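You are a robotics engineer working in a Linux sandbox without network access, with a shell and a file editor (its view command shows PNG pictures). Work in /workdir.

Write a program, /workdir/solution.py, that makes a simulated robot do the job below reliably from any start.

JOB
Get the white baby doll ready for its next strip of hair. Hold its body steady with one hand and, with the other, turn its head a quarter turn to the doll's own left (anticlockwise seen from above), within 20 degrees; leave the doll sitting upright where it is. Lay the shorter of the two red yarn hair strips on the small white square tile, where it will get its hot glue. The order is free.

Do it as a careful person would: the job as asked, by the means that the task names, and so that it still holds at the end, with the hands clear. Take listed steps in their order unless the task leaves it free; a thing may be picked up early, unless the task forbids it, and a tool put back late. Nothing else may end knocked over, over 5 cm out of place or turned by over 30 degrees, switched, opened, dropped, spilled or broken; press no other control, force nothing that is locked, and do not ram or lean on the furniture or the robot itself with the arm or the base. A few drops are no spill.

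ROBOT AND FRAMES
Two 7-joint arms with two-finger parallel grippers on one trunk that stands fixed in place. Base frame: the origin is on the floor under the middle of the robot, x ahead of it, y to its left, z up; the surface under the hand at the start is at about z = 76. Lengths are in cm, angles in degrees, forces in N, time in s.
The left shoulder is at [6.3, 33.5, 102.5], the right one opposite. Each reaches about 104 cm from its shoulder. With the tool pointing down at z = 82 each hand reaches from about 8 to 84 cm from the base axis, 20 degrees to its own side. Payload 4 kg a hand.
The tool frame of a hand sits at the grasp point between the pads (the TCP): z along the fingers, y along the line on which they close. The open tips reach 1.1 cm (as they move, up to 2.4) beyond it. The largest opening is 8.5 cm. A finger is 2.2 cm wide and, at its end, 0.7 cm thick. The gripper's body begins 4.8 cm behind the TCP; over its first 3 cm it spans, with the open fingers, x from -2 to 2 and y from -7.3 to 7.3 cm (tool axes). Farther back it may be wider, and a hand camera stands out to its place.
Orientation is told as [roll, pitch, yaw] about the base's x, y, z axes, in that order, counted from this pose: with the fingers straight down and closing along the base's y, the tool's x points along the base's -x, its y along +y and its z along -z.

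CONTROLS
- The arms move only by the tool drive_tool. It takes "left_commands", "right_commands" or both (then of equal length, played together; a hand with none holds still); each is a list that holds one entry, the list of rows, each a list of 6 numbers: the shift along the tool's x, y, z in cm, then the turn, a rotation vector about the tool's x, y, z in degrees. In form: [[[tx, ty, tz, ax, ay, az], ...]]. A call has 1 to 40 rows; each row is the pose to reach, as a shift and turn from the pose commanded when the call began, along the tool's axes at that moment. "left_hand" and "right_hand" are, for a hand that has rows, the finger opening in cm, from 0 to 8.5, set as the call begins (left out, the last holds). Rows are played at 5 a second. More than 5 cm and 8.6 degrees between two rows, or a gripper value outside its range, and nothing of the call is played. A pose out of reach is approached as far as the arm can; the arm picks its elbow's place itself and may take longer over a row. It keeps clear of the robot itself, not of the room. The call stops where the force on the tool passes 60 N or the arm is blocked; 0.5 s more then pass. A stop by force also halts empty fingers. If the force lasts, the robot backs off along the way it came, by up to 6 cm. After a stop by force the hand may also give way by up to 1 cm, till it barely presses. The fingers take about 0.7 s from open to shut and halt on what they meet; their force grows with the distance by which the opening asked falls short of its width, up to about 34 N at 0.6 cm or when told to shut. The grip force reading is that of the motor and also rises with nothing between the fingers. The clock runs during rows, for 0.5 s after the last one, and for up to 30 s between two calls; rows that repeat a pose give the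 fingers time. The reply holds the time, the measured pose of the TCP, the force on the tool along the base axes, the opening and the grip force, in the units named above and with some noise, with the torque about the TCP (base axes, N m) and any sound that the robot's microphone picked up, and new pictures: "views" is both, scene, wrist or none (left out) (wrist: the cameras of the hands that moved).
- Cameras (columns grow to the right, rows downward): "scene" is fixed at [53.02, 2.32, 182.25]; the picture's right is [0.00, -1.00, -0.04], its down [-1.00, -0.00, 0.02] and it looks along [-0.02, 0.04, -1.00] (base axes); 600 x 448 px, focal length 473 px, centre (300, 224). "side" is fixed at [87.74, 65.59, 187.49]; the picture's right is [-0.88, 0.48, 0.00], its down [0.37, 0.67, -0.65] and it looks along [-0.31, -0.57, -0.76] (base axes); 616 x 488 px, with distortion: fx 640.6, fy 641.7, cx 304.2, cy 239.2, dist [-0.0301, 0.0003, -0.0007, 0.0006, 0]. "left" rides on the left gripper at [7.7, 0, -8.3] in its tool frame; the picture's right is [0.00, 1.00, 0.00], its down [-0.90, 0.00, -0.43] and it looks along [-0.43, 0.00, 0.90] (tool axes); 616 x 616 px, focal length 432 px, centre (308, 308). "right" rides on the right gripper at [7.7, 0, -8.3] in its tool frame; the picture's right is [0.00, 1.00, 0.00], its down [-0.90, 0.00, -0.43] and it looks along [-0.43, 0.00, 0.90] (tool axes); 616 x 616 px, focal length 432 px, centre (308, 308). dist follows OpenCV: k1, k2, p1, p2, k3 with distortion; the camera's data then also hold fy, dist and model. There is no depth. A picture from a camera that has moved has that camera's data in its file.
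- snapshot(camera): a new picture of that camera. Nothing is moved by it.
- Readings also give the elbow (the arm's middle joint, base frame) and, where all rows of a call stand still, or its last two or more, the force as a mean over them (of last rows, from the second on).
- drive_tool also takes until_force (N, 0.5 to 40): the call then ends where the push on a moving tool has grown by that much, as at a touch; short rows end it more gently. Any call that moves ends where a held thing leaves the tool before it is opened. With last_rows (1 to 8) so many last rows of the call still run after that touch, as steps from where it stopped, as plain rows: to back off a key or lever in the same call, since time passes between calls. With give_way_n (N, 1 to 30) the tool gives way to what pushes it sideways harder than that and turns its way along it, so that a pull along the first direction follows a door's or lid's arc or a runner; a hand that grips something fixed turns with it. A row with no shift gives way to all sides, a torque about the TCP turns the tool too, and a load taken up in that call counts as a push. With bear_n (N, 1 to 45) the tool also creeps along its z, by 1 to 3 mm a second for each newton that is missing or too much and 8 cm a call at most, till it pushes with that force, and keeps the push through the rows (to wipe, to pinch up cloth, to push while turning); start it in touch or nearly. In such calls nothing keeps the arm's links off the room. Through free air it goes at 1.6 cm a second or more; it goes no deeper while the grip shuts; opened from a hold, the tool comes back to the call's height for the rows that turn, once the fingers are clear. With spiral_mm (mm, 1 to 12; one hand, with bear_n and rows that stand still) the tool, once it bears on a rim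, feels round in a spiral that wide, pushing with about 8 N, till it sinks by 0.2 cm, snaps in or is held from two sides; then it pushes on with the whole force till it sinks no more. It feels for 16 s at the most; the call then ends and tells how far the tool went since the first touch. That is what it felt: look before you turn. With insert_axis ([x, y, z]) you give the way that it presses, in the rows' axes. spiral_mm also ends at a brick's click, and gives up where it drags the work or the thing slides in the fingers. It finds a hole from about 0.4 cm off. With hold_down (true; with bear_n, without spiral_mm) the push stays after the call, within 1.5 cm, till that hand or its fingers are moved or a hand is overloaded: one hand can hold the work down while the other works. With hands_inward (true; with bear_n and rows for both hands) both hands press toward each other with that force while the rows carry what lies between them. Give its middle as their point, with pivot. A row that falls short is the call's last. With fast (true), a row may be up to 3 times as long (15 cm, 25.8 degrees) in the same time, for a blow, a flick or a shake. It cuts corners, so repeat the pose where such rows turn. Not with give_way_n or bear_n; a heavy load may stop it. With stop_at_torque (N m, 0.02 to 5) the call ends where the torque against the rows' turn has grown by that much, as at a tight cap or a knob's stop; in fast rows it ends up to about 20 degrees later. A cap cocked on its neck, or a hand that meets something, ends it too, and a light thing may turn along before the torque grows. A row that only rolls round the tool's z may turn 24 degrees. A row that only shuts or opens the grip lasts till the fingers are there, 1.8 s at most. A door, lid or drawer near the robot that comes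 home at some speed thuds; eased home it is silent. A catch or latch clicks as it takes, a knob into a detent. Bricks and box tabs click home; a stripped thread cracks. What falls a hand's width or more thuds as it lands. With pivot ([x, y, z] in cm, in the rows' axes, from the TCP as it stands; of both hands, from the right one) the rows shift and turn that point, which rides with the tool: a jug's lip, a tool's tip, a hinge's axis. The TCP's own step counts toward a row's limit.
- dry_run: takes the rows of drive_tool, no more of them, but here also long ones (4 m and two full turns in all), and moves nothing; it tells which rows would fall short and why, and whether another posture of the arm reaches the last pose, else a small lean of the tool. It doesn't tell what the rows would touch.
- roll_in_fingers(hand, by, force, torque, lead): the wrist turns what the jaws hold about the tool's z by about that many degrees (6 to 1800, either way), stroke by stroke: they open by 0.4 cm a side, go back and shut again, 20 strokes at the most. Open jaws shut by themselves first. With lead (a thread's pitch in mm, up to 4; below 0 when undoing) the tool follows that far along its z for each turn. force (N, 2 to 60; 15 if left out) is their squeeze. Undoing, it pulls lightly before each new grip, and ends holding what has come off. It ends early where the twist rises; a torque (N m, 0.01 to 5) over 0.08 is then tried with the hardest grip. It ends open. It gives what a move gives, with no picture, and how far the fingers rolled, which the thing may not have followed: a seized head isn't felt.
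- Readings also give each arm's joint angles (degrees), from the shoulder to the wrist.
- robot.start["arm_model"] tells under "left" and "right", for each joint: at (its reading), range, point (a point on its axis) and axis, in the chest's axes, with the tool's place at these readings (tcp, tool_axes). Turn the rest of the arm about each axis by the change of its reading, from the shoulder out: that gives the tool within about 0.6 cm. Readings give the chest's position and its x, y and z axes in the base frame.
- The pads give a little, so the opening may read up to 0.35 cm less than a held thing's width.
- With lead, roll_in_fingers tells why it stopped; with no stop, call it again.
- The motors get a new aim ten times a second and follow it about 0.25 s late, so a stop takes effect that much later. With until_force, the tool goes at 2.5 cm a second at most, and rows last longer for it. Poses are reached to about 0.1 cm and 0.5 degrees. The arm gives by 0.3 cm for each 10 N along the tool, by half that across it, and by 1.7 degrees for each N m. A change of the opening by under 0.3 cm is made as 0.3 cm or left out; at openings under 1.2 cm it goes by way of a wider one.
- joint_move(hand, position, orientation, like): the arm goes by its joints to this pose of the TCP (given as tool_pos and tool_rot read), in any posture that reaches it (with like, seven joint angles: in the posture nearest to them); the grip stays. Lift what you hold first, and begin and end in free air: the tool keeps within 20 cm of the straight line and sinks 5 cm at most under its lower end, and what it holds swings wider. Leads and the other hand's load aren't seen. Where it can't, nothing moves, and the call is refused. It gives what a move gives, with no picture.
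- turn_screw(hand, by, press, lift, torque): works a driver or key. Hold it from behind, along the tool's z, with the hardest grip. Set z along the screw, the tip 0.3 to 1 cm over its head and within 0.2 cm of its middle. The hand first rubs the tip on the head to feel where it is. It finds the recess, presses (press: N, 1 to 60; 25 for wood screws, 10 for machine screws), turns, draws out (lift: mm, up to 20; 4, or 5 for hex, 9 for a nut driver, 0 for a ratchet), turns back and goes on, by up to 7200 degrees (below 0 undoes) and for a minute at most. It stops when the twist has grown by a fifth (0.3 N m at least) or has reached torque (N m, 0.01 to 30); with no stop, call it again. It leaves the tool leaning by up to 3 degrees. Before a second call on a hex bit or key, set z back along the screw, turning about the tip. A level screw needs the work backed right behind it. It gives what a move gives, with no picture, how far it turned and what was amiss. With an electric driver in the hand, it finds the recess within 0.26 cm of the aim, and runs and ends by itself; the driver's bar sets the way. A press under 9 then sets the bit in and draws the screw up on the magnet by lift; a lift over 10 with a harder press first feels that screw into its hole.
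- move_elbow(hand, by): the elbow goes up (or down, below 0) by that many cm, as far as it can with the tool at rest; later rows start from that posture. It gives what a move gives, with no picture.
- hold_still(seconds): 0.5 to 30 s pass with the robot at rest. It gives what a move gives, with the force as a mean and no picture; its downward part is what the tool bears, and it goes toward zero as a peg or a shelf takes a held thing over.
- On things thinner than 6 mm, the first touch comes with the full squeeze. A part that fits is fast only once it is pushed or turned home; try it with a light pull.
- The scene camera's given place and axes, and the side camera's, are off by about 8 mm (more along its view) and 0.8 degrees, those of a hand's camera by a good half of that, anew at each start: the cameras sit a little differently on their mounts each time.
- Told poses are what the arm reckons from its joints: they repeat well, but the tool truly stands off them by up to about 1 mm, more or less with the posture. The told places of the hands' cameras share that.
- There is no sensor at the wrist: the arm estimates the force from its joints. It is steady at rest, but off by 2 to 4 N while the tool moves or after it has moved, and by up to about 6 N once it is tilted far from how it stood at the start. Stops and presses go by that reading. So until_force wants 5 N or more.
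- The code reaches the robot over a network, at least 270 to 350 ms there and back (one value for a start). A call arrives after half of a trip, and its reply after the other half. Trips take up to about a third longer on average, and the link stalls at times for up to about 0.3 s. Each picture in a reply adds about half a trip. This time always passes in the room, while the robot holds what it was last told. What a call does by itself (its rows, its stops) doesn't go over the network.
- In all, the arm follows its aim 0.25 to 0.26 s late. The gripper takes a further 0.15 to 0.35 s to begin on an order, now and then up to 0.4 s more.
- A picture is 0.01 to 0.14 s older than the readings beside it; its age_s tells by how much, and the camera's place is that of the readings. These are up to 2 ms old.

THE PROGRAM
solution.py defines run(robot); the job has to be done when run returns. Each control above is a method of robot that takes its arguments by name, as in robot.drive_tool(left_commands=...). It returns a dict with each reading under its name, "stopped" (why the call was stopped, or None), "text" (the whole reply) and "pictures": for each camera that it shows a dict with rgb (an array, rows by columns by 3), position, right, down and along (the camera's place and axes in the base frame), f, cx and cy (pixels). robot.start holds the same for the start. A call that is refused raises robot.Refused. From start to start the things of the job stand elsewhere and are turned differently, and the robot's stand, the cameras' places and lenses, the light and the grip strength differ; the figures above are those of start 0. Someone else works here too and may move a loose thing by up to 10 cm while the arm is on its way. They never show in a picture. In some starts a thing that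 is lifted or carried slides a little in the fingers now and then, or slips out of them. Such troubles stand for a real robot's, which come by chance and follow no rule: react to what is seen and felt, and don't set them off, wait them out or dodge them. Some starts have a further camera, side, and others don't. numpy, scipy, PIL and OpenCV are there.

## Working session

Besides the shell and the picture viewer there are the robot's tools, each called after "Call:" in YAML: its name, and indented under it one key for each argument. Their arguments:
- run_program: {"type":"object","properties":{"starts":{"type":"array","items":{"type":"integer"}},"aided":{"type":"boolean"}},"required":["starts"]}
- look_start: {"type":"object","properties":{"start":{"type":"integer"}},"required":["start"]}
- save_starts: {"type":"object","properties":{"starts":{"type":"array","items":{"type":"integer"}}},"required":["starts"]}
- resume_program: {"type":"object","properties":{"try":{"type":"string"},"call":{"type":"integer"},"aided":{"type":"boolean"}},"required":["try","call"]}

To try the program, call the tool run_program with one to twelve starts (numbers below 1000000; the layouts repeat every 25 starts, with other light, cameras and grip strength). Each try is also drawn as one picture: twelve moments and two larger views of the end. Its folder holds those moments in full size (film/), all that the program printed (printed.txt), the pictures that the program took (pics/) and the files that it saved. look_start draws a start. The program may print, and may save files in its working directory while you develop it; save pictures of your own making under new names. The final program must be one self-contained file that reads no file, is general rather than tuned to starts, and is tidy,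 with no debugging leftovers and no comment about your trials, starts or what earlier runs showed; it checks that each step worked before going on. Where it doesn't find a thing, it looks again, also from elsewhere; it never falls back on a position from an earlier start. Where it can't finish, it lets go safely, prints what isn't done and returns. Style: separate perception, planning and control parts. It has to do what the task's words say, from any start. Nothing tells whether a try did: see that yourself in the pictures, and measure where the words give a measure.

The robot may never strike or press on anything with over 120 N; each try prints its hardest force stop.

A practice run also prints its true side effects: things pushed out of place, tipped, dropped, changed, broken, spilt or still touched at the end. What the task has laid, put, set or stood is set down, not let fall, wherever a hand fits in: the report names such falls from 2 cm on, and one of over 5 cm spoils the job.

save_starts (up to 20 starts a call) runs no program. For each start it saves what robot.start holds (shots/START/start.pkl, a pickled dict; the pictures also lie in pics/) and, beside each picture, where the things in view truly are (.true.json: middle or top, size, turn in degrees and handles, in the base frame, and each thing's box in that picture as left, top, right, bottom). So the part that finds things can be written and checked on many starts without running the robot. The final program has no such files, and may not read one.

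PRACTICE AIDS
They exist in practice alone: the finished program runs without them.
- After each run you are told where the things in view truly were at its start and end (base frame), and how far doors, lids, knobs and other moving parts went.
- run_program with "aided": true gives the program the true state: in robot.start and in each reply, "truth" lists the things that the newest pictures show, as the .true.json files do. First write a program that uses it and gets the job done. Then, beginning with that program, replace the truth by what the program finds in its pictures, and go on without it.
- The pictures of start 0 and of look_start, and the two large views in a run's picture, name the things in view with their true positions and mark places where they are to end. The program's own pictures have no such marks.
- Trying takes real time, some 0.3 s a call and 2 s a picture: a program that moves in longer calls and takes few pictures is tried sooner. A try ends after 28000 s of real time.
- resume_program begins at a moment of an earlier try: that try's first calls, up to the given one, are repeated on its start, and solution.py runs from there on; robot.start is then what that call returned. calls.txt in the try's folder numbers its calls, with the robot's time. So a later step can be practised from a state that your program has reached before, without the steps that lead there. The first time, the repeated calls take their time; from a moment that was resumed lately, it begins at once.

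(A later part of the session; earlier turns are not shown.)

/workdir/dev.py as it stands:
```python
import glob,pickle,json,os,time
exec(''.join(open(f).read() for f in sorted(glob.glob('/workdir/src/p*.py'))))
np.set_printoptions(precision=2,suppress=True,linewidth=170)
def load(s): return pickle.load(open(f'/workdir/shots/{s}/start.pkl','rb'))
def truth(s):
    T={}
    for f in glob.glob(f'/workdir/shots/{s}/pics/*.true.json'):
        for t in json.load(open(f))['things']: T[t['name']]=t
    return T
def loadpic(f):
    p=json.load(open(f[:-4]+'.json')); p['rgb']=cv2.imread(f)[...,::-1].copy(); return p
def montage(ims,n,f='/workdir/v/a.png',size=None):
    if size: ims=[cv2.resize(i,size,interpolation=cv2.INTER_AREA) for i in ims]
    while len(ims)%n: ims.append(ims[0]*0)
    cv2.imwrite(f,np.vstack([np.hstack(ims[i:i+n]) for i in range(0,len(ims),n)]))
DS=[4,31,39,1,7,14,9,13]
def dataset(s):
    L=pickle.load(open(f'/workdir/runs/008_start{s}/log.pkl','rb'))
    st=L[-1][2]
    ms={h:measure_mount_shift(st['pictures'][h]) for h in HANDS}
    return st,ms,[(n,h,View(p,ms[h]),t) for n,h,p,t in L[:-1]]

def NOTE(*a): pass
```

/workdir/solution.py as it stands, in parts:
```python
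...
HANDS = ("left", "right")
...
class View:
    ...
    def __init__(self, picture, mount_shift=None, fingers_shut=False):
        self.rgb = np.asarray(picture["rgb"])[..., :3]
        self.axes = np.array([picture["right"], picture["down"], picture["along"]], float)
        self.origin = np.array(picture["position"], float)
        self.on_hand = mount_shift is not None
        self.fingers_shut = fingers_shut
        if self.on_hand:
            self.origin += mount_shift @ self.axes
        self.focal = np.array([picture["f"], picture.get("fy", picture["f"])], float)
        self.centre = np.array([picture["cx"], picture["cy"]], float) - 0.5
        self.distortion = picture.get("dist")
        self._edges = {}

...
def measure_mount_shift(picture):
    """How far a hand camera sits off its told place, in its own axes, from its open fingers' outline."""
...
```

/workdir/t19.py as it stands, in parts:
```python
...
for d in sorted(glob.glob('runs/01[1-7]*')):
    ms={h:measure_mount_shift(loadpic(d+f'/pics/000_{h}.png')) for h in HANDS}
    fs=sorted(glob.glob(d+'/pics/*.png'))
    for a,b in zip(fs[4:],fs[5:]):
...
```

Call:
run_program:
  starts: [115,116,117,118,119,120,121,122,123,124]

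```text
start 115: the program ran to its end; ended at 137 s after 52 calls; force stops 0; side effects: none; picture: runs/018_start115/film.png
truly, at the start (base frame, cm): baby doll middle [58.8, 0.0, 79.5], turned -90.0 degrees; doll head middle [59.0, 0.0, 86.0], turned to -0.0 degrees (shut 0.0, open 90.0); yarn hair strip middle [80.3, 13.7, 76.1], its own corners [[79.2, 19.2, 76.1], [77.0, 10.7, 76.1], [83.5, 11.0, 76.1], [84.0, 16.7, 76.1]], 100% lying open; drip tile middle [45.0, 18.0, 76.3], turned -90.0 degrees; doll right arm middle [60.6, -3.5, 80.5], turned to -0.0 degrees (shut 0.0, open 60.0); doll left arm middle [60.6, 3.5, 80.5], turned to -0.0 degrees (shut 0.0, open 60.0); doll right leg middle [61.9, -2.5, 77.1], turned to -0.0 degrees (shut 0.0, open 80.0); doll left leg middle [61.9, 2.5, 77.1], turned to -0.0 degrees (shut 0.0, open 80.0); moss bag middle [67.9, -21.0, 77.0]; display base middle [60.0, -33.5, 76.6], turned -90.0 degrees
truly, at the end (base frame, cm): baby doll middle [59.1, -0.1, 79.5], turned -91.0 degrees; doll head middle [59.3, -0.1, 86.0], turned to 90.0 degrees (shut 0.0, open 90.0); yarn hair strip middle [43.8, 18.1, 76.7], its own corners [[44.3, 23.6, 76.7], [39.9, 16.3, 76.2], [45.9, 14.6, 76.7], [48.2, 19.8, 76.7]], 100% lying open; drip tile middle [45.0, 18.0, 76.3], turned -90.0 degrees; display base middle [60.0, -33.5, 76.6], turned -90.0 degrees; glue gun switch middle [72.2, 39.4, 79.5], slid to 0.8 (shut 0.0, open 0.8); silicone finger cap middle [59.8, 20.8, 76.7], turned 161.0 degrees; silicone finger cap middle [68.0, 30.1, 76.7], turned -161.0 degrees; silicone finger cap middle [65.0, 22.3, 76.7], turned -137.0 degrees; glue gun trigger middle [71.3, 35.0, 77.7], turned to -0.0 degrees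 (shut 0.0, open 17.0); moss bag middle [67.9, -21.0, 77.0]; hot glue gun middle [72.9, 34.2, 77.7], turned -30.0 degrees; loaded glue stick middle [68.3, 43.7, 77.7], slid to 0.0 (shut 0.0, open 11.0)
truly, parts that move: doll head turns from 0 (shut) to 90 (open) degrees: -0 at the start, -0 to 90 on the way, 90 at the end; doll right arm turns from 0 (shut) to 60 (open) degrees: -0 at the start, -0 to -0 on the way, -0 at the end; doll left arm turns from 0 (shut) to 60 (open) degrees: -0 at the start, -0 to -0 on the way, -0 at the end; doll right leg turns from 0 (shut) to 80 (open) degrees: -0 at the start, -0 to -0 on the way, 0 at the end; doll left leg turns from 0 (shut) to 80 (open) degrees: -0 at the start, -0 to 0.1 on the way, -0 at the end; glue gun switch slides from 0 (shut) to 8 (open) mm: 8 at the start, 8 to 8 on the way, 8 at the end; glue gun trigger turns from 0 (shut) to 17 (open) degrees: -0 at the start, -0 to -0 on the way, -0 at the end; loaded glue stick slides from 0 (shut) to 110 (open) mm: 0 at the start, 0 to 0 on the way, 0 at the end
Done: the head is turned and the shorter strip lies on the tile.

start 116: the program ran to its end; ended at 142 s after 52 calls; force stops 0; side effects: none; picture: runs/018_start116/film.png
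truly, at the start (base frame, cm): baby doll middle [53.8, -10.0, 79.5], turned -90.0 degrees; doll head middle [54.0, -10.0, 86.0], turned to -0.0 degrees (shut 0.0, open 90.0); yarn hair strip middle [75.3, 3.6, 76.1], its own corners [[74.2, 9.2, 76.1], [72.0, 0.7, 76.1], [78.5, 1.0, 76.1], [79.0, 6.7, 76.1]], 100% lying open; drip tile middle [40.0, 8.0, 76.3], turned -90.0 degrees; doll right arm middle [55.6, -13.5, 80.5], turned to -0.0 degrees (shut 0.0, open 60.0); doll left arm middle [55.6, -6.5, 80.5], turned to -0.0 degrees (shut 0.0, open 60.0); silicone finger cap middle [54.8, 10.7, 76.7], turned 161.0 degrees
truly, at the end (base frame, cm): baby doll middle [53.8, -9.8, 79.5], turned -90.0 degrees; doll head middle [54.0, -9.8, 86.0], turned to 89.9 degrees (shut 0.0, open 90.0); yarn hair strip middle [38.9, 8.2, 76.7], its own corners [[40.0, 13.6, 76.4], [34.9, 6.7, 76.2], [40.7, 4.5, 76.7], [43.4, 9.4, 76.7]], 100% lying open; drip tile middle [40.0, 8.0, 76.3], turned -90.0 degrees; glue gun switch middle [67.3, 29.4, 79.5], slid to 0.8 (shut 0.0, open 0.8); loaded glue stick middle [63.3, 33.6, 77.7], slid to 0.0 (shut 0.0, open 11.0); doll right arm middle [55.7, -13.3, 80.5], turned to -0.0 degrees (shut 0.0, open 60.0); hot glue gun middle [67.9, 24.2, 77.7], turned -30.0 degrees; glue gun trigger middle [66.3, 24.9, 77.7], turned to -0.0 degrees (shut 0.0, open 17.0); moss bag middle [62.9, -31.0, 77.0]; silicone finger cap middle [63.0, 20.1, 76.7], turned -161.0 degrees; glue gun stand middle [73.7, 22.5, 77.7], turned to 0.0 degrees (shut 70.0, open 0.0); display base middle [55.0, -43.5, 76.6], turned -90.0 degrees; doll left arm middle [55.7, -6.4, 80.5], turned to -0.0 degrees (shut 0.0, open 60.0); glue trimming middle [70.2, -21.2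, 76.1], its own corners [[68.8, -20.0, 76.1], [70.3, -21.8, 76.1], [71.4, -22.0, 76.1], [71.5, -21.3, 76.1]], 100% lying open; doll right leg middle [57.0, -12.4, 77.1], turned to -0.0 degrees (shut 0.0, open 80.0)
truly, parts that move: doll head turns from 0 (shut) to 90 (open) degrees: -0 at the start, -0 to 90 on the way, 89.9 at the end; doll right arm turns from 0 (shut) to 60 (open) degrees: -0 at the start, -0 to -0 on the way, -0 at the end; doll left arm turns from 0 (shut) to 60 (open) degrees: -0 at the start, -0 to -0 on the way, -0 at the end; glue gun switch slides from 0 (shut) to 8 (open) mm: 8 at the start, 8 to 8 on the way, 8 at the end; loaded glue stick slides from 0 (shut) to 110 (open) mm: 0 at the start, 0 to 0 on the way, 0 at the end; glue gun trigger turns from 0 (shut) to 17 (open) degrees: -0 at the start, -0 to -0 on the way, -0 at the end; glue gun stand turns from 70 (shut) to 0 (open) degrees: 0 at the start, 0 to 0 on the way, 0 at the end; doll right leg turns from 0 (shut) to 80 (open) degrees: -0 at the start, -0 to -0 on the way, -0 at the end
Done: the head is turned and the shorter strip lies on the tile.

start 117: the program ran to its end; ended at 147 s after 53 calls; force stops 0; side effects: none; picture: runs/018_start117/film.png
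truly, at the start (base frame, cm): baby doll middle [58.8, -15.0, 79.5], turned -90.0 degrees; doll head middle [59.0, -15.0, 86.0], turned to -0.0 degrees (shut 0.0, open 90.0); yarn hair strip middle [80.3, -1.4, 76.1], its own corners [[79.2, 4.2, 76.1], [77.0, -4.3, 76.1], [83.5, -4.0, 76.1], [84.0, 1.7, 76.1]], 100% lying open; drip tile middle [45.0, 3.0, 76.3], turned -90.0 degrees; silicone finger cap middle [59.8, 5.7, 76.7], turned 161.0 degrees
truly, at the end (base frame, cm): baby doll middle [58.9, -14.8, 79.5], turned -90.0 degrees; doll head middle [59.0, -14.8, 86.0], turned to 90.0 degrees (shut 0.0, open 90.0); yarn hair strip middle [45.1, 1.5, 76.7], its own corners [[39.6, 2.2, 76.5], [46.9, -2.3, 76.3], [48.6, 3.6, 76.7], [43.5, 5.9, 76.7]], 100% lying open; drip tile middle [45.0, 3.0, 76.3], turned -90.0 degrees; doll right arm middle [60.7, -18.3, 80.5], turned to -0.0 degrees (shut 0.0, open 60.0); glue gun switch middle [72.3, 24.4, 79.5], slid to 0.8 (shut 0.0, open 0.8); loaded glue stick middle [68.3, 28.6, 77.7], slid to 0.0 (shut 0.0, open 11.0); doll left arm middle [60.7, -11.4, 80.5], turned to -0.0 degrees (shut 0.0, open 60.0); moss bag middle [67.9, -36.0, 77.0]; doll right leg middle [62.0, -17.4, 77.1], turned to 0.1 degrees (shut 0.0, open 80.0); hot glue gun middle [72.9, 19.2, 77.7], turned -30.0 degrees; glue gun trigger middle [71.3, 19.9, 77.7], turned to -0.0 degrees (shut 0.0, open 17.0); doll left leg middle [62.0, -12.3, 77.1], turned to 0.0 degrees (shut 0.0, open 80.0); silicone finger cap middle [68.0, 15.1, 76.7], turned -161.0 degrees
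truly, parts that move: doll head turns from 0 (shut) to 90 (open) degrees: -0 at the start, -0.1 to 90 on the way, 90 at the end; glue gun switch slides from 0 (shut) to 8 (open) mm: 8 at the start, 8 to 8 on the way, 8 at the end; loaded glue stick slides from 0 (shut) to 110 (open) mm: 0 at the start, 0 to 0 on the way, 0 at the end; glue gun trigger turns from 0 (shut) to 17 (open) degrees: -0 at the start, -0 to -0 on the way, -0 at the end; doll right arm turns from 0 (shut) to 60 (open) degrees: -0 at the start, -0 to -0 on the way, -0 at the end; doll left arm turns from 0 (shut) to 60 (open) degrees: -0 at the start, -0 to -0 on the way, -0 at the end; doll right leg turns from 0 (shut) to 80 (open) degrees: -0 at the start, -0 to 0.1 on the way, 0.1 at the end; doll left leg turns from 0 (shut) to 80 (open) degrees: -0 at the start, -0 to -0 on the way, 0 at the end
Done: the head is turned and the shorter strip lies on the tile.

start 118: the program ran to its end; ended at 141 s after 51 calls; force stops 0; side effects: none; picture: runs/018_start118/film.png
truly, at the start (base frame, cm): baby doll middle [58.8, 0.0, 79.5], turned -90.0 degrees; doll head middle [59.0, 0.0, 86.0], turned to -0.0 degrees (shut 0.0, open 90.0); yarn hair strip middle [80.3, 13.6, 76.1], its own corners [[79.2, 19.2, 76.1], [77.0, 10.7, 76.1], [83.5, 11.0, 76.1], [84.0, 16.7, 76.1]], 100% lying open; drip tile middle [45.0, 18.0, 76.3], turned -90.0 degrees; doll right arm middle [60.6, -3.5, 80.5], turned to -0.0 degrees (shut 0.0, open 60.0); doll left arm middle [60.6, 3.5, 80.5], turned to -0.0 degrees (shut 0.0, open 60.0); doll right leg middle [61.9, -2.6, 77.1], turned to -0.0 degrees (shut 0.0, open 80.0); doll left leg middle [61.9, 2.5, 77.1], turned to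 -0.0 degrees (shut 0.0, open 80.0); moss bag middle [67.9, -21.0, 77.0]; silicone finger cap middle [59.8, 20.7, 76.7], turned 161.0 degrees; display base middle [60.0, -33.5, 76.6], turned -90.0 degrees; silicone finger cap middle [65.0, 22.3, 76.7], turned -137.0 degrees
truly, at the end (base frame, cm): baby doll middle [59.0, 0.3, 79.5], turned -91.0 degrees; doll head middle [59.2, 0.3, 86.0], turned to 89.8 degrees (shut 0.0, open 90.0); yarn hair strip middle [43.5, 17.7, 76.8], its own corners [[44.5, 23.1, 76.7], [39.7, 16.0, 76.9], [45.3, 14.0, 76.7], [48.0, 18.9, 76.7]], 100% lying open; drip tile middle [45.0, 18.0, 76.3], turned -90.0 degrees; display base middle [60.0, -33.5, 76.6], turned -90.0 degrees; glue gun switch middle [72.3, 39.4, 79.5], slid to 0.8 (shut 0.0, open 0.8); silicone finger cap middle [59.8, 20.7, 76.7], turned 161.0 degrees; silicone finger cap middle [68.0, 30.1, 76.7], turned -161.0 degrees; silicone finger cap middle [65.0, 22.3, 76.7], turned -137.0 degrees; glue gun trigger middle [71.3, 34.9, 77.7], turned to -0.0 degrees (shut 0.0, open 17.0); moss bag middle [67.9, -21.0, 77.0]; hot glue gun middle [72.9, 34.2, 77.7], turned -30.0 degrees; loaded glue stick middle [68.3, 43.6, 77.7], slid to 0.0 (shut 0.0, open 11.0)
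truly, parts that move: doll head turns from 0 (shut) to 90 (open) degrees: -0 at the start, -0 to 89.8 on the way, 89.8 at the end; doll right arm turns from 0 (shut) to 60 (open) degrees: -0 at the start, -0 to -0 on the way, -0 at the end; doll left arm turns from 0 (shut) to 60 (open) degrees: -0 at the start, -0 to -0 on the way, -0 at the end; doll right leg turns from 0 (shut) to 80 (open) degrees: -0 at the start, -0 to -0 on the way, -0 at the end; doll left leg turns from 0 (shut) to 80 (open) degrees: -0 at the start, -0 to -0 on the way, -0 at the end; glue gun switch slides from 0 (shut) to 8 (open) mm: 8 at the start, 8 to 8 on the way, 8 at the end; glue gun trigger turns from 0 (shut) to 17 (open) degrees: -0 at the start, -0 to -0 on the way, -0 at the end; loaded glue stick slides from 0 (shut) to 110 (open) mm: 0 at the start, 0 to 0 on the way, 0 at the end
Done: the head is turned and the shorter strip lies on the tile.

start 119: the program ran to its end; ended at 139 s after 53 calls; force stops 0; side effects: none; picture: runs/018_start119/film.png
truly, at the start (base frame, cm): baby doll middle [53.8, -10.0, 79.5], turned -90.0 degrees; doll head middle [54.0, -10.0, 86.0], turned to -0.0 degrees (shut 0.0, open 90.0); yarn hair strip middle [75.3, 3.6, 76.1], its own corners [[74.2, 9.2, 76.1], [72.0, 0.7, 76.1], [78.5, 1.0, 76.1], [79.0, 6.7, 76.1]], 100% lying open; drip tile middle [40.0, 8.0, 76.3], turned -90.0 degrees; doll right arm middle [55.6, -13.5, 80.5], turned to -0.0 degrees (shut 0.0, open 60.0); doll left arm middle [55.6, -6.5, 80.5], turned to -0.0 degrees (shut 0.0, open 60.0); doll right leg middle [56.9, -12.6, 77.1], turned to -0.0 degrees (shut 0.0, open 80.0); doll left leg middle [56.9, -7.5, 77.1], turned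 to -0.0 degrees (shut 0.0, open 80.0); moss bag middle [62.9, -31.0, 77.0]; display base middle [55.0, -43.5, 76.6], turned -90.0 degrees
truly, at the end (base frame, cm): baby doll middle [53.8, -9.9, 79.5], turned -90.0 degrees; doll head middle [54.0, -9.9, 86.0], turned to 89.8 degrees (shut 0.0, open 90.0); yarn hair strip middle [38.6, 7.6, 76.7], its own corners [[40.1, 12.9, 76.7], [34.8, 6.8, 76.1], [40.1, 3.8, 76.7], [43.2, 8.5, 76.7]], 100% lying open; drip tile middle [40.0, 8.0, 76.3], turned -90.0 degrees; loaded glue stick middle [63.3, 33.6, 77.7], slid to 0.0 (shut 0.0, open 11.0); doll right arm middle [55.7, -13.4, 80.5], turned to -0.0 degrees (shut 0.0, open 60.0); moss bag middle [62.9, -31.0, 77.0]; hot glue gun middle [67.9, 24.2, 77.7], turned -30.0 degrees; glue gun trigger middle [66.3, 24.9, 77.7], turned to -0.0 degrees (shut 0.0, open 17.0); silicone finger cap middle [63.0, 20.1, 76.7], turned -161.0 degrees; display base middle [55.0, -43.5, 76.6], turned -90.0 degrees; glue gun stand middle [73.7, 22.5, 77.7], turned to 0.0 degrees (shut 70.0, open 0.0); doll left arm middle [55.7, -6.4, 80.5], turned to -0.0 degrees (shut 0.0, open 60.0); doll right leg middle [57.0, -12.5, 77.1], turned to 0.1 degrees (shut 0.0, open 80.0); glue trimming middle [70.2, -21.2, 76.1], its own corners [[68.8, -20.0, 76.1], [70.3, -21.8, 76.1], [71.4, -22.0, 76.1], [71.5, -21.3, 76.1]], 100% lying open; silicone finger cap middle [60.0, 12.3, 76.7], turned -137.0 degrees
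truly, parts that move: doll head turns from 0 (shut) to 90 (open) degrees: -0 at the start, -0.1 to 89.8 on the way, 89.8 at the end; doll right arm turns from 0 (shut) to 60 (open) degrees: -0 at the start, -0 to -0 on the way, -0 at the end; doll left arm turns from 0 (shut) to 60 (open) degrees: -0 at the start, -0 to -0 on the way, -0 at the end; doll right leg turns from 0 (shut) to 80 (open) degrees: -0 at the start, -0 to 0.1 on the way, 0.1 at the end; doll left leg turns from 0 (shut) to 80 (open) degrees: -0 at the start, -0 to -0 on the way, 0 at the end; glue gun switch slides from 0 (shut) to 8 (open) mm: 8 at the start, 8 to 8 on the way, 8 at the end; loaded glue stick slides from 0 (shut) to 110 (open) mm: 0 at the start, 0 to 0 on the way, 0 at the end; glue gun trigger turns from 0 (shut) to 17 (open) degrees: -0 at the start, -0 to -0 on the way, -0 at the end
Done: the head is turned and the shorter strip lies on the tile.

start 120: the program ran to its end; ended at 137 s after 52 calls; force stops 0; side effects: none; picture: runs/018_start120/film.png
truly, at the start (base frame, cm): baby doll middle [58.8, -5.0, 79.5], turned -90.0 degrees; doll head middle [59.0, -5.0, 86.0], turned to -0.0 degrees (shut 0.0, open 90.0); yarn hair strip middle [80.3, 8.6, 76.1], its own corners [[79.2, 14.2, 76.1], [77.0, 5.7, 76.1], [83.5, 6.0, 76.1], [84.0, 11.7, 76.1]], 100% lying open; drip tile middle [45.0, 13.0, 76.3], turned -90.0 degrees; doll right arm middle [60.6, -8.5, 80.5], turned to -0.0 degrees (shut 0.0, open 60.0); doll left arm middle [60.6, -1.5, 80.5], turned to -0.0 degrees (shut 0.0, open 60.0); doll right leg middle [61.9, -7.6, 77.1], turned to -0.0 degrees (shut 0.0, open 80.0); doll left leg middle [61.9, -2.5, 77.1], turned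 to -0.0 degrees (shut 0.0, open 80.0)
truly, at the end (base frame, cm): baby doll middle [59.0, -5.1, 79.5], turned -92.0 degrees; doll head middle [59.2, -5.1, 86.0], turned to 90.0 degrees (shut 0.0, open 90.0); yarn hair strip middle [43.8, 13.1, 76.7], its own corners [[44.6, 18.6, 76.4], [40.0, 11.4, 76.3], [45.9, 9.5, 76.7], [48.3, 14.6, 76.7]], 100% lying open; drip tile middle [45.0, 13.0, 76.3], turned -90.0 degrees; display base middle [60.0, -38.5, 76.6], turned -90.0 degrees; moss bag middle [67.9, -26.0, 77.0]; glue gun trigger middle [71.3, 29.9, 77.7], turned to -0.0 degrees (shut 0.0, open 17.0); loaded glue stick middle [68.3, 38.6, 77.7], slid to 0.0 (shut 0.0, open 11.0); silicone finger cap middle [68.0, 25.1, 76.7], turned -161.0 degrees; hot glue gun middle [72.9, 29.2, 77.7], turned -30.0 degrees; doll right arm middle [60.7, -8.7, 80.5], turned to -0.0 degrees (shut 0.0, open 60.0); silicone finger cap middle [59.8, 15.7, 76.7], turned 161.0 degrees; silicone finger cap middle [65.0, 17.3, 76.7], turned -137.0 degrees
truly, parts that move: doll head turns from 0 (shut) to 90 (open) degrees: -0 at the start, -0 to 90 on the way, 90 at the end; doll right arm turns from 0 (shut) to 60 (open) degrees: -0 at the start, -0 to -0 on the way, -0 at the end; doll left arm turns from 0 (shut) to 60 (open) degrees: -0 at the start, -0 to -0 on the way, -0 at the end; doll right leg turns from 0 (shut) to 80 (open) degrees: -0 at the start, -0 to 0.1 on the way, 0 at the end; doll left leg turns from 0 (shut) to 80 (open) degrees: -0 at the start, -0 to -0 on the way, -0 at the end; glue gun switch slides from 0 (shut) to 8 (open) mm: 8 at the start, 8 to 8 on the way, 8 at the end; glue gun trigger turns from 0 (shut) to 17 (open) degrees: -0 at the start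, -0 to -0 on the way, -0 at the end; loaded glue stick slides from 0 (shut) to 110 (open) mm: 0 at the start, 0 to 0 on the way, 0 at the end
Done: the head is turned and the shorter strip lies on the tile.

start 121: the program ran to its end; ended at 154 s after 54 calls; force stops 0; side effects: none; picture: runs/018_start121/film.png
truly, at the start (base frame, cm): baby doll middle [53.8, 0.0, 79.5], turned -90.0 degrees; doll head middle [54.0, 0.0, 86.0], turned to -0.0 degrees (shut 0.0, open 90.0); yarn hair strip middle [75.3, 13.6, 76.1], its own corners [[74.2, 19.2, 76.1], [72.0, 10.7, 76.1], [78.5, 11.0, 76.1], [79.0, 16.7, 76.1]], 100% lying open; drip tile middle [40.0, 18.0, 76.3], turned -90.0 degrees; doll right arm middle [55.6, -3.5, 80.5], turned to -0.0 degrees (shut 0.0, open 60.0); doll left arm middle [55.6, 3.5, 80.5], turned to -0.0 degrees (shut 0.0, open 60.0)
truly, at the end (base frame, cm): baby doll middle [53.8, 0.0, 79.5], turned -90.0 degrees; doll head middle [54.0, 0.0, 86.0], turned to 89.9 degrees (shut 0.0, open 90.0); yarn hair strip middle [40.0, 16.9, 76.7], its own corners [[34.6, 18.0, 76.5], [41.5, 13.0, 76.2], [43.7, 18.7, 76.7], [38.8, 21.4, 76.7]], 100% lying open; drip tile middle [40.0, 18.0, 76.3], turned -90.0 degrees; glue gun trigger middle [66.3, 34.9, 77.7], turned to -0.0 degrees (shut 0.0, open 17.0); silicone finger cap middle [63.0, 30.1, 76.7], turned -161.0 degrees; display base middle [55.0, -33.5, 76.6], turned -90.0 degrees; silicone finger cap middle [60.0, 22.3, 76.7], turned -137.0 degrees; hot glue gun middle [67.9, 34.2, 77.7], turned -30.0 degrees; moss bag middle [62.9, -21.0, 77.0]; silicone finger cap middle [54.8, 20.7, 76.7], turned 161.0 degrees; loaded glue stick middle [63.3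, 43.6, 77.7], slid to 0.0 (shut 0.0, open 11.0); glue gun stand middle [73.7, 32.5, 77.7], turned to 0.0 degrees (shut 70.0, open 0.0); yarn end middle [71.2, 24.0, 76.1], its own corners [[70.2, 25.8, 76.1], [71.6, 21.9, 76.1], [71.9, 22.0, 76.1], [71.3, 24.7, 76.1]], 100% lying open
truly, parts that move: doll head turns from 0 (shut) to 90 (open) degrees: -0 at the start, -0.1 to 89.9 on the way, 89.9 at the end; doll right arm turns from 0 (shut) to 60 (open) degrees: -0 at the start, -0 to -0 on the way, -0 at the end; doll left arm turns from 0 (shut) to 60 (open) degrees: -0 at the start, -0 to -0 on the way, -0 at the end; glue gun trigger turns from 0 (shut) to 17 (open) degrees: -0 at the start, -0 to -0 on the way, -0 at the end; loaded glue stick slides from 0 (shut) to 110 (open) mm: 0 at the start, 0 to 0 on the way, 0 at the end; glue gun stand turns from 70 (shut) to 0 (open) degrees: 0 at the start, 0 to 0 on the way, 0 at the end; doll right leg turns from 0 (shut) to 80 (open) degrees: -0 at the start, -0 to -0 on the way, 0 at the end; doll left leg turns from 0 (shut) to 80 (open) degrees: -0 at the start, -0 to 0.1 on the way, 0 at the end
Done: the head is turned and the shorter strip lies on the tile.

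start 122: the program ran to its end; ended at 276 s after 109 calls; force stops 0; side effects: none; picture: runs/018_start122/film.png
truly, at the start (base frame, cm): baby doll middle [58.8, -10.0, 79.5], turned -90.0 degrees; doll head middle [59.0, -10.0, 86.0], turned to -0.0 degrees (shut 0.0, open 90.0); yarn hair strip middle [80.3, 3.6, 76.1], its own corners [[79.2, 9.2, 76.1], [77.0, 0.7, 76.1], [83.5, 1.0, 76.1], [84.0, 6.7, 76.1]], 100% lying open; drip tile middle [45.0, 8.0, 76.3], turned -90.0 degrees; doll right arm middle [60.6, -13.5, 80.5], turned to -0.0 degrees (shut 0.0, open 60.0); doll left arm middle [60.6, -6.5, 80.5], turned to -0.0 degrees (shut 0.0, open 60.0); doll right leg middle [61.9, -12.6, 77.1], turned to -0.0 degrees (shut 0.0, open 80.0); doll left leg middle [61.9, -7.5, 77.1], turned to -0.0 degrees (shut 0.0, open 80.0)
truly, at the end (base frame, cm): baby doll middle [58.8, -10.0, 79.5], turned -90.0 degrees; doll head middle [59.0, -10.0, 86.0], turned to 90.0 degrees (shut 0.0, open 90.0); yarn hair strip middle [44.6, 7.6, 76.9], its own corners [[42.3, 3.0, 76.5], [44.8, 7.9, 77.0], [46.6, 11.1, 76.7], [47.2, 5.5, 76.7]], 80% lying open; drip tile middle [45.0, 8.0, 76.3], turned -90.0 degrees; doll right arm middle [60.7, -13.5, 80.5], turned to -0.0 degrees (shut 0.0, open 60.0); loaded glue stick middle [68.3, 33.6, 77.7], slid to 0.0 (shut 0.0, open 11.0); moss bag middle [67.9, -31.0, 77.0]; glue gun trigger middle [71.3, 24.9, 77.7], turned to -0.0 degrees (shut 0.0, open 17.0); hot glue gun middle [72.9, 24.2, 77.7], turned -30.0 degrees; silicone finger cap middle [68.0, 20.1, 76.7], turned -161.0 degrees; display base middle [60.0, -43.5, 76.6], turned -90.0 degrees; doll left arm middle [60.7, -6.6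, 80.5], turned to -0.0 degrees (shut 0.0, open 60.0); doll right leg middle [61.9, -12.6, 77.1], turned to 0.0 degrees (shut 0.0, open 80.0)
truly, parts that move: doll head turns from 0 (shut) to 90 (open) degrees: -0 at the start, -0 to 90 on the way, 90 at the end; doll right arm turns from 0 (shut) to 60 (open) degrees: -0 at the start, -0 to -0 on the way, -0 at the end; doll left arm turns from 0 (shut) to 60 (open) degrees: -0 at the start, -0 to -0 on the way, -0 at the end; doll right leg turns from 0 (shut) to 80 (open) degrees: -0 at the start, -0 to 0.1 on the way, 0 at the end; doll left leg turns from 0 (shut) to 80 (open) degrees: -0 at the start, -0 to -0 on the way, 0 at the end; glue gun switch slides from 0 (shut) to 8 (open) mm: 8 at the start, 8 to 8 on the way, 8 at the end; loaded glue stick slides from 0 (shut) to 110 (open) mm: 0 at the start, 0 to 0 on the way, 0 at the end; glue gun trigger turns from 0 (shut) to 17 (open) degrees: -0 at the start, -0 to -0 on the way, -0 at the end
While laying the shorter strip on the tile: the strip lies folded.
While laying the shorter strip on the tile: the strip lies folded.
While laying the shorter strip on the tile: the strip lies off the tile's middle.
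Done: the head is turned and the shorter strip lies on the tile.

start 123: the program ran to its end; ended at 143 s after 52 calls; force stops 0; side effects: none; picture: runs/018_start123/film.png
truly, at the start (base frame, cm): baby doll middle [58.8, -5.0, 79.5], turned -90.0 degrees; doll head middle [59.0, -5.0, 86.0], turned to -0.0 degrees (shut 0.0, open 90.0); yarn hair strip middle [80.3, 8.6, 76.1], its own corners [[79.2, 14.2, 76.1], [77.0, 5.7, 76.1], [83.5, 6.0, 76.1], [84.0, 11.7, 76.1]], 100% lying open; drip tile middle [45.0, 13.0, 76.3], turned -90.0 degrees; doll right arm middle [60.6, -8.5, 80.5], turned to -0.0 degrees (shut 0.0, open 60.0); silicone finger cap middle [59.8, 15.7, 76.7], turned 161.0 degrees; doll left arm middle [60.6, -1.5, 80.5], turned to -0.0 degrees (shut 0.0, open 60.0); doll right leg middle [61.9, -7.6, 77.1], turned to -0.0 degrees (shut 0.0, open 80.0); silicone finger cap middle [65.0, 17.3, 76.7], turned -137.0 degrees; doll left leg middle [61.9, -2.5, 77.1], turned to -0.0 degrees (shut 0.0, open 80.0); silicone finger cap middle [68.0, 25.1, 76.7], turned -161.0 degrees
truly, at the end (base frame, cm): baby doll middle [59.0, -5.2, 79.5], turned -90.0 degrees; doll head middle [59.2, -5.2, 86.0], turned to 90.0 degrees (shut 0.0, open 90.0); yarn hair strip middle [43.8, 12.6, 76.9], its own corners [[44.9, 18.0, 76.6], [39.9, 11.0, 77.2], [45.5, 8.8, 76.7], [48.3, 13.7, 76.9]], 100% lying open; drip tile middle [45.0, 13.0, 76.3], turned -90.0 degrees; glue gun trigger middle [71.3, 29.9, 77.7], turned to -0.0 degrees (shut 0.0, open 17.0); display base middle [60.0, -38.5, 76.6], turned -90.0 degrees; moss bag middle [67.9, -26.0, 77.0]; silicone finger cap middle [68.0, 25.1, 76.7], turned -161.0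 degrees; hot glue gun middle [72.9, 29.2, 77.7], turned -30.0 degrees; doll right arm middle [60.8, -8.6, 80.5], turned to -0.0 degrees (shut 0.0, open 60.0); silicone finger cap middle [65.0, 17.3, 76.7], turned -137.0 degrees; silicone finger cap middle [59.8, 15.7, 76.7], turned 161.0 degrees
truly, parts that move: doll head turns from 0 (shut) to 90 (open) degrees: -0 at the start, -0.1 to 90 on the way, 90 at the end; doll right arm turns from 0 (shut) to 60 (open) degrees: -0 at the start, -0 to -0 on the way, -0 at the end; doll left arm turns from 0 (shut) to 60 (open) degrees: -0 at the start, -0 to -0 on the way, -0 at the end; doll right leg turns from 0 (shut) to 80 (open) degrees: -0 at the start, -0 to 0.1 on the way, -0 at the end; doll left leg turns from 0 (shut) to 80 (open) degrees: -0 at the start, -0 to -0 on the way, -0 at the end; glue gun trigger turns from 0 (shut) to 17 (open) degrees: -0 at the start, -0 to -0 on the way, -0 at the end; loaded glue stick slides from 0 (shut) to 110 (open) mm: 0 at the start, 0 to 0 on the way, 0 at the end; glue gun stand turns from 70 (shut) to 0 (open) degrees: 0 at the start, 0 to 0 on the way, 0 at the end
Done: the head is turned and the shorter strip lies on the tile.

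start 124: the program ran to its end; ended at 292 s after 114 calls; force stops 0; side effects: none; picture: runs/018_start124/film.png
truly, at the start (base frame, cm): baby doll middle [53.8, -5.0, 79.5], turned -90.0 degrees; doll head middle [54.0, -5.0, 86.0], turned to -0.0 degrees (shut 0.0, open 90.0); yarn hair strip middle [75.3, 8.6, 76.1], its own corners [[74.2, 14.2, 76.1], [72.0, 5.7, 76.1], [78.5, 6.0, 76.1], [79.0, 11.7, 76.1]], 100% lying open; drip tile middle [40.0, 13.0, 76.3], turned -90.0 degrees
truly, at the end (base frame, cm): baby doll middle [53.9, -4.8, 79.5], turned -90.0 degrees; doll head middle [54.1, -4.8, 86.0], turned to 89.8 degrees (shut 0.0, open 90.0); yarn hair strip middle [40.2, 13.7, 76.8], its own corners [[45.5, 13.2, 76.4], [38.9, 17.0, 76.8], [36.5, 11.7, 76.7], [41.7, 9.4, 76.7]], 100% lying open; drip tile middle [40.0, 13.0, 76.3], turned -90.0 degrees; glue gun trigger middle [66.3, 29.9, 77.7], turned to -0.0 degrees (shut 0.0, open 17.0); hot glue gun middle [67.9, 29.2, 77.7], turned -30.0 degrees; moss bag middle [62.9, -26.0, 77.0]; loaded glue stick middle [63.3, 38.6, 77.7], slid to 0.0 (shut 0.0, open 11.0); silicone finger cap middle [63.0, 25.1, 76.7], turned -161.0 degrees; display base middle [55.0, -38.5, 76.6], turned -90.0 degrees; silicone finger cap middle [60.0, 17.3, 76.7], turned -137.0 degrees; glue gun stand middle [73.7, 27.5, 77.7], turned to 0.0 degrees (shut 70.0, open 0.0); doll right arm middle [55.7, -8.3, 80.5], turned to -0.0 degrees (shut 0.0, open 60.0); silicone finger cap middle [54.8, 15.7, 76.7], turned 161.0 degrees
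truly, parts that move: doll head turns from 0 (shut) to 90 (open) degrees: -0 at the start, -0.1 to 89.8 on the way, 89.8 at the end; glue gun switch slides from 0 (shut) to 8 (open) mm: 8 at the start, 8 to 8 on the way, 8 at the end; glue gun trigger turns from 0 (shut) to 17 (open) degrees: -0 at the start, -0 to -0 on the way, -0 at the end; loaded glue stick slides from 0 (shut) to 110 (open) mm: 0 at the start, 0 to 0 on the way, 0 at the end; glue gun stand turns from 70 (shut) to 0 (open) degrees: 0 at the start, 0 to 0 on the way, 0 at the end; doll right arm turns from 0 (shut) to 60 (open) degrees: -0 at the start, -0 to -0 on the way, -0 at the end; doll left arm turns from 0 (shut) to 60 (open) degrees: -0 at the start, -0 to -0 on the way, -0 at the end; doll right leg turns from 0 (shut) to 80 (open) degrees: -0 at the start, -0 to -0 on the way, 0 at the end
While laying the shorter strip on the tile: the strip lies folded.
While laying the shorter strip on the tile: the strip lies off the tile's middle.
While laying the shorter strip on the tile: the strip lies off the tile's middle.
Done: the head is turned and the shorter strip lies on the tile.
```

```bash
cd /workdir; cp solution.py v/final_a.py; cat > t20.py <<'E'
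from dev import *
import sys
ims=[]
for d in sys.argv[1:]:
    fs=sorted(glob.glob(d+'/pics/*.png'))[4:]
    ms={h:measure_mount_shift(loadpic(d+f'/pics/000_{h}.png')) for h in HANDS}
    k=[i for i,f in enumerate(fs) if 'left' in f and i+1<len(fs) and 'right' in fs[i+1] and loadpic(f)['position'][2]>120][0]
    row=[]
    for f in fs[k+3:]:
        p=loadpic(f); im=p['rgb'][...,::-1][110:500,110:500].copy()
        if row and len(row)%4==3 and 0: pass
        cv2.putText(im,os.path.basename(f)[:-4],(5,25),0,0.9,(255,0,0),2); row.append(im)
    print(d,len(row)); row=row[:16]; ims+=row+[row[0]*0]*(-len(row)%8)
montage(ims,8,size=(190,190))
E
python3 t20.py runs/018_start122 runs/018_start124
```

```text
runs/018_start122 15
runs/018_start124 16
```

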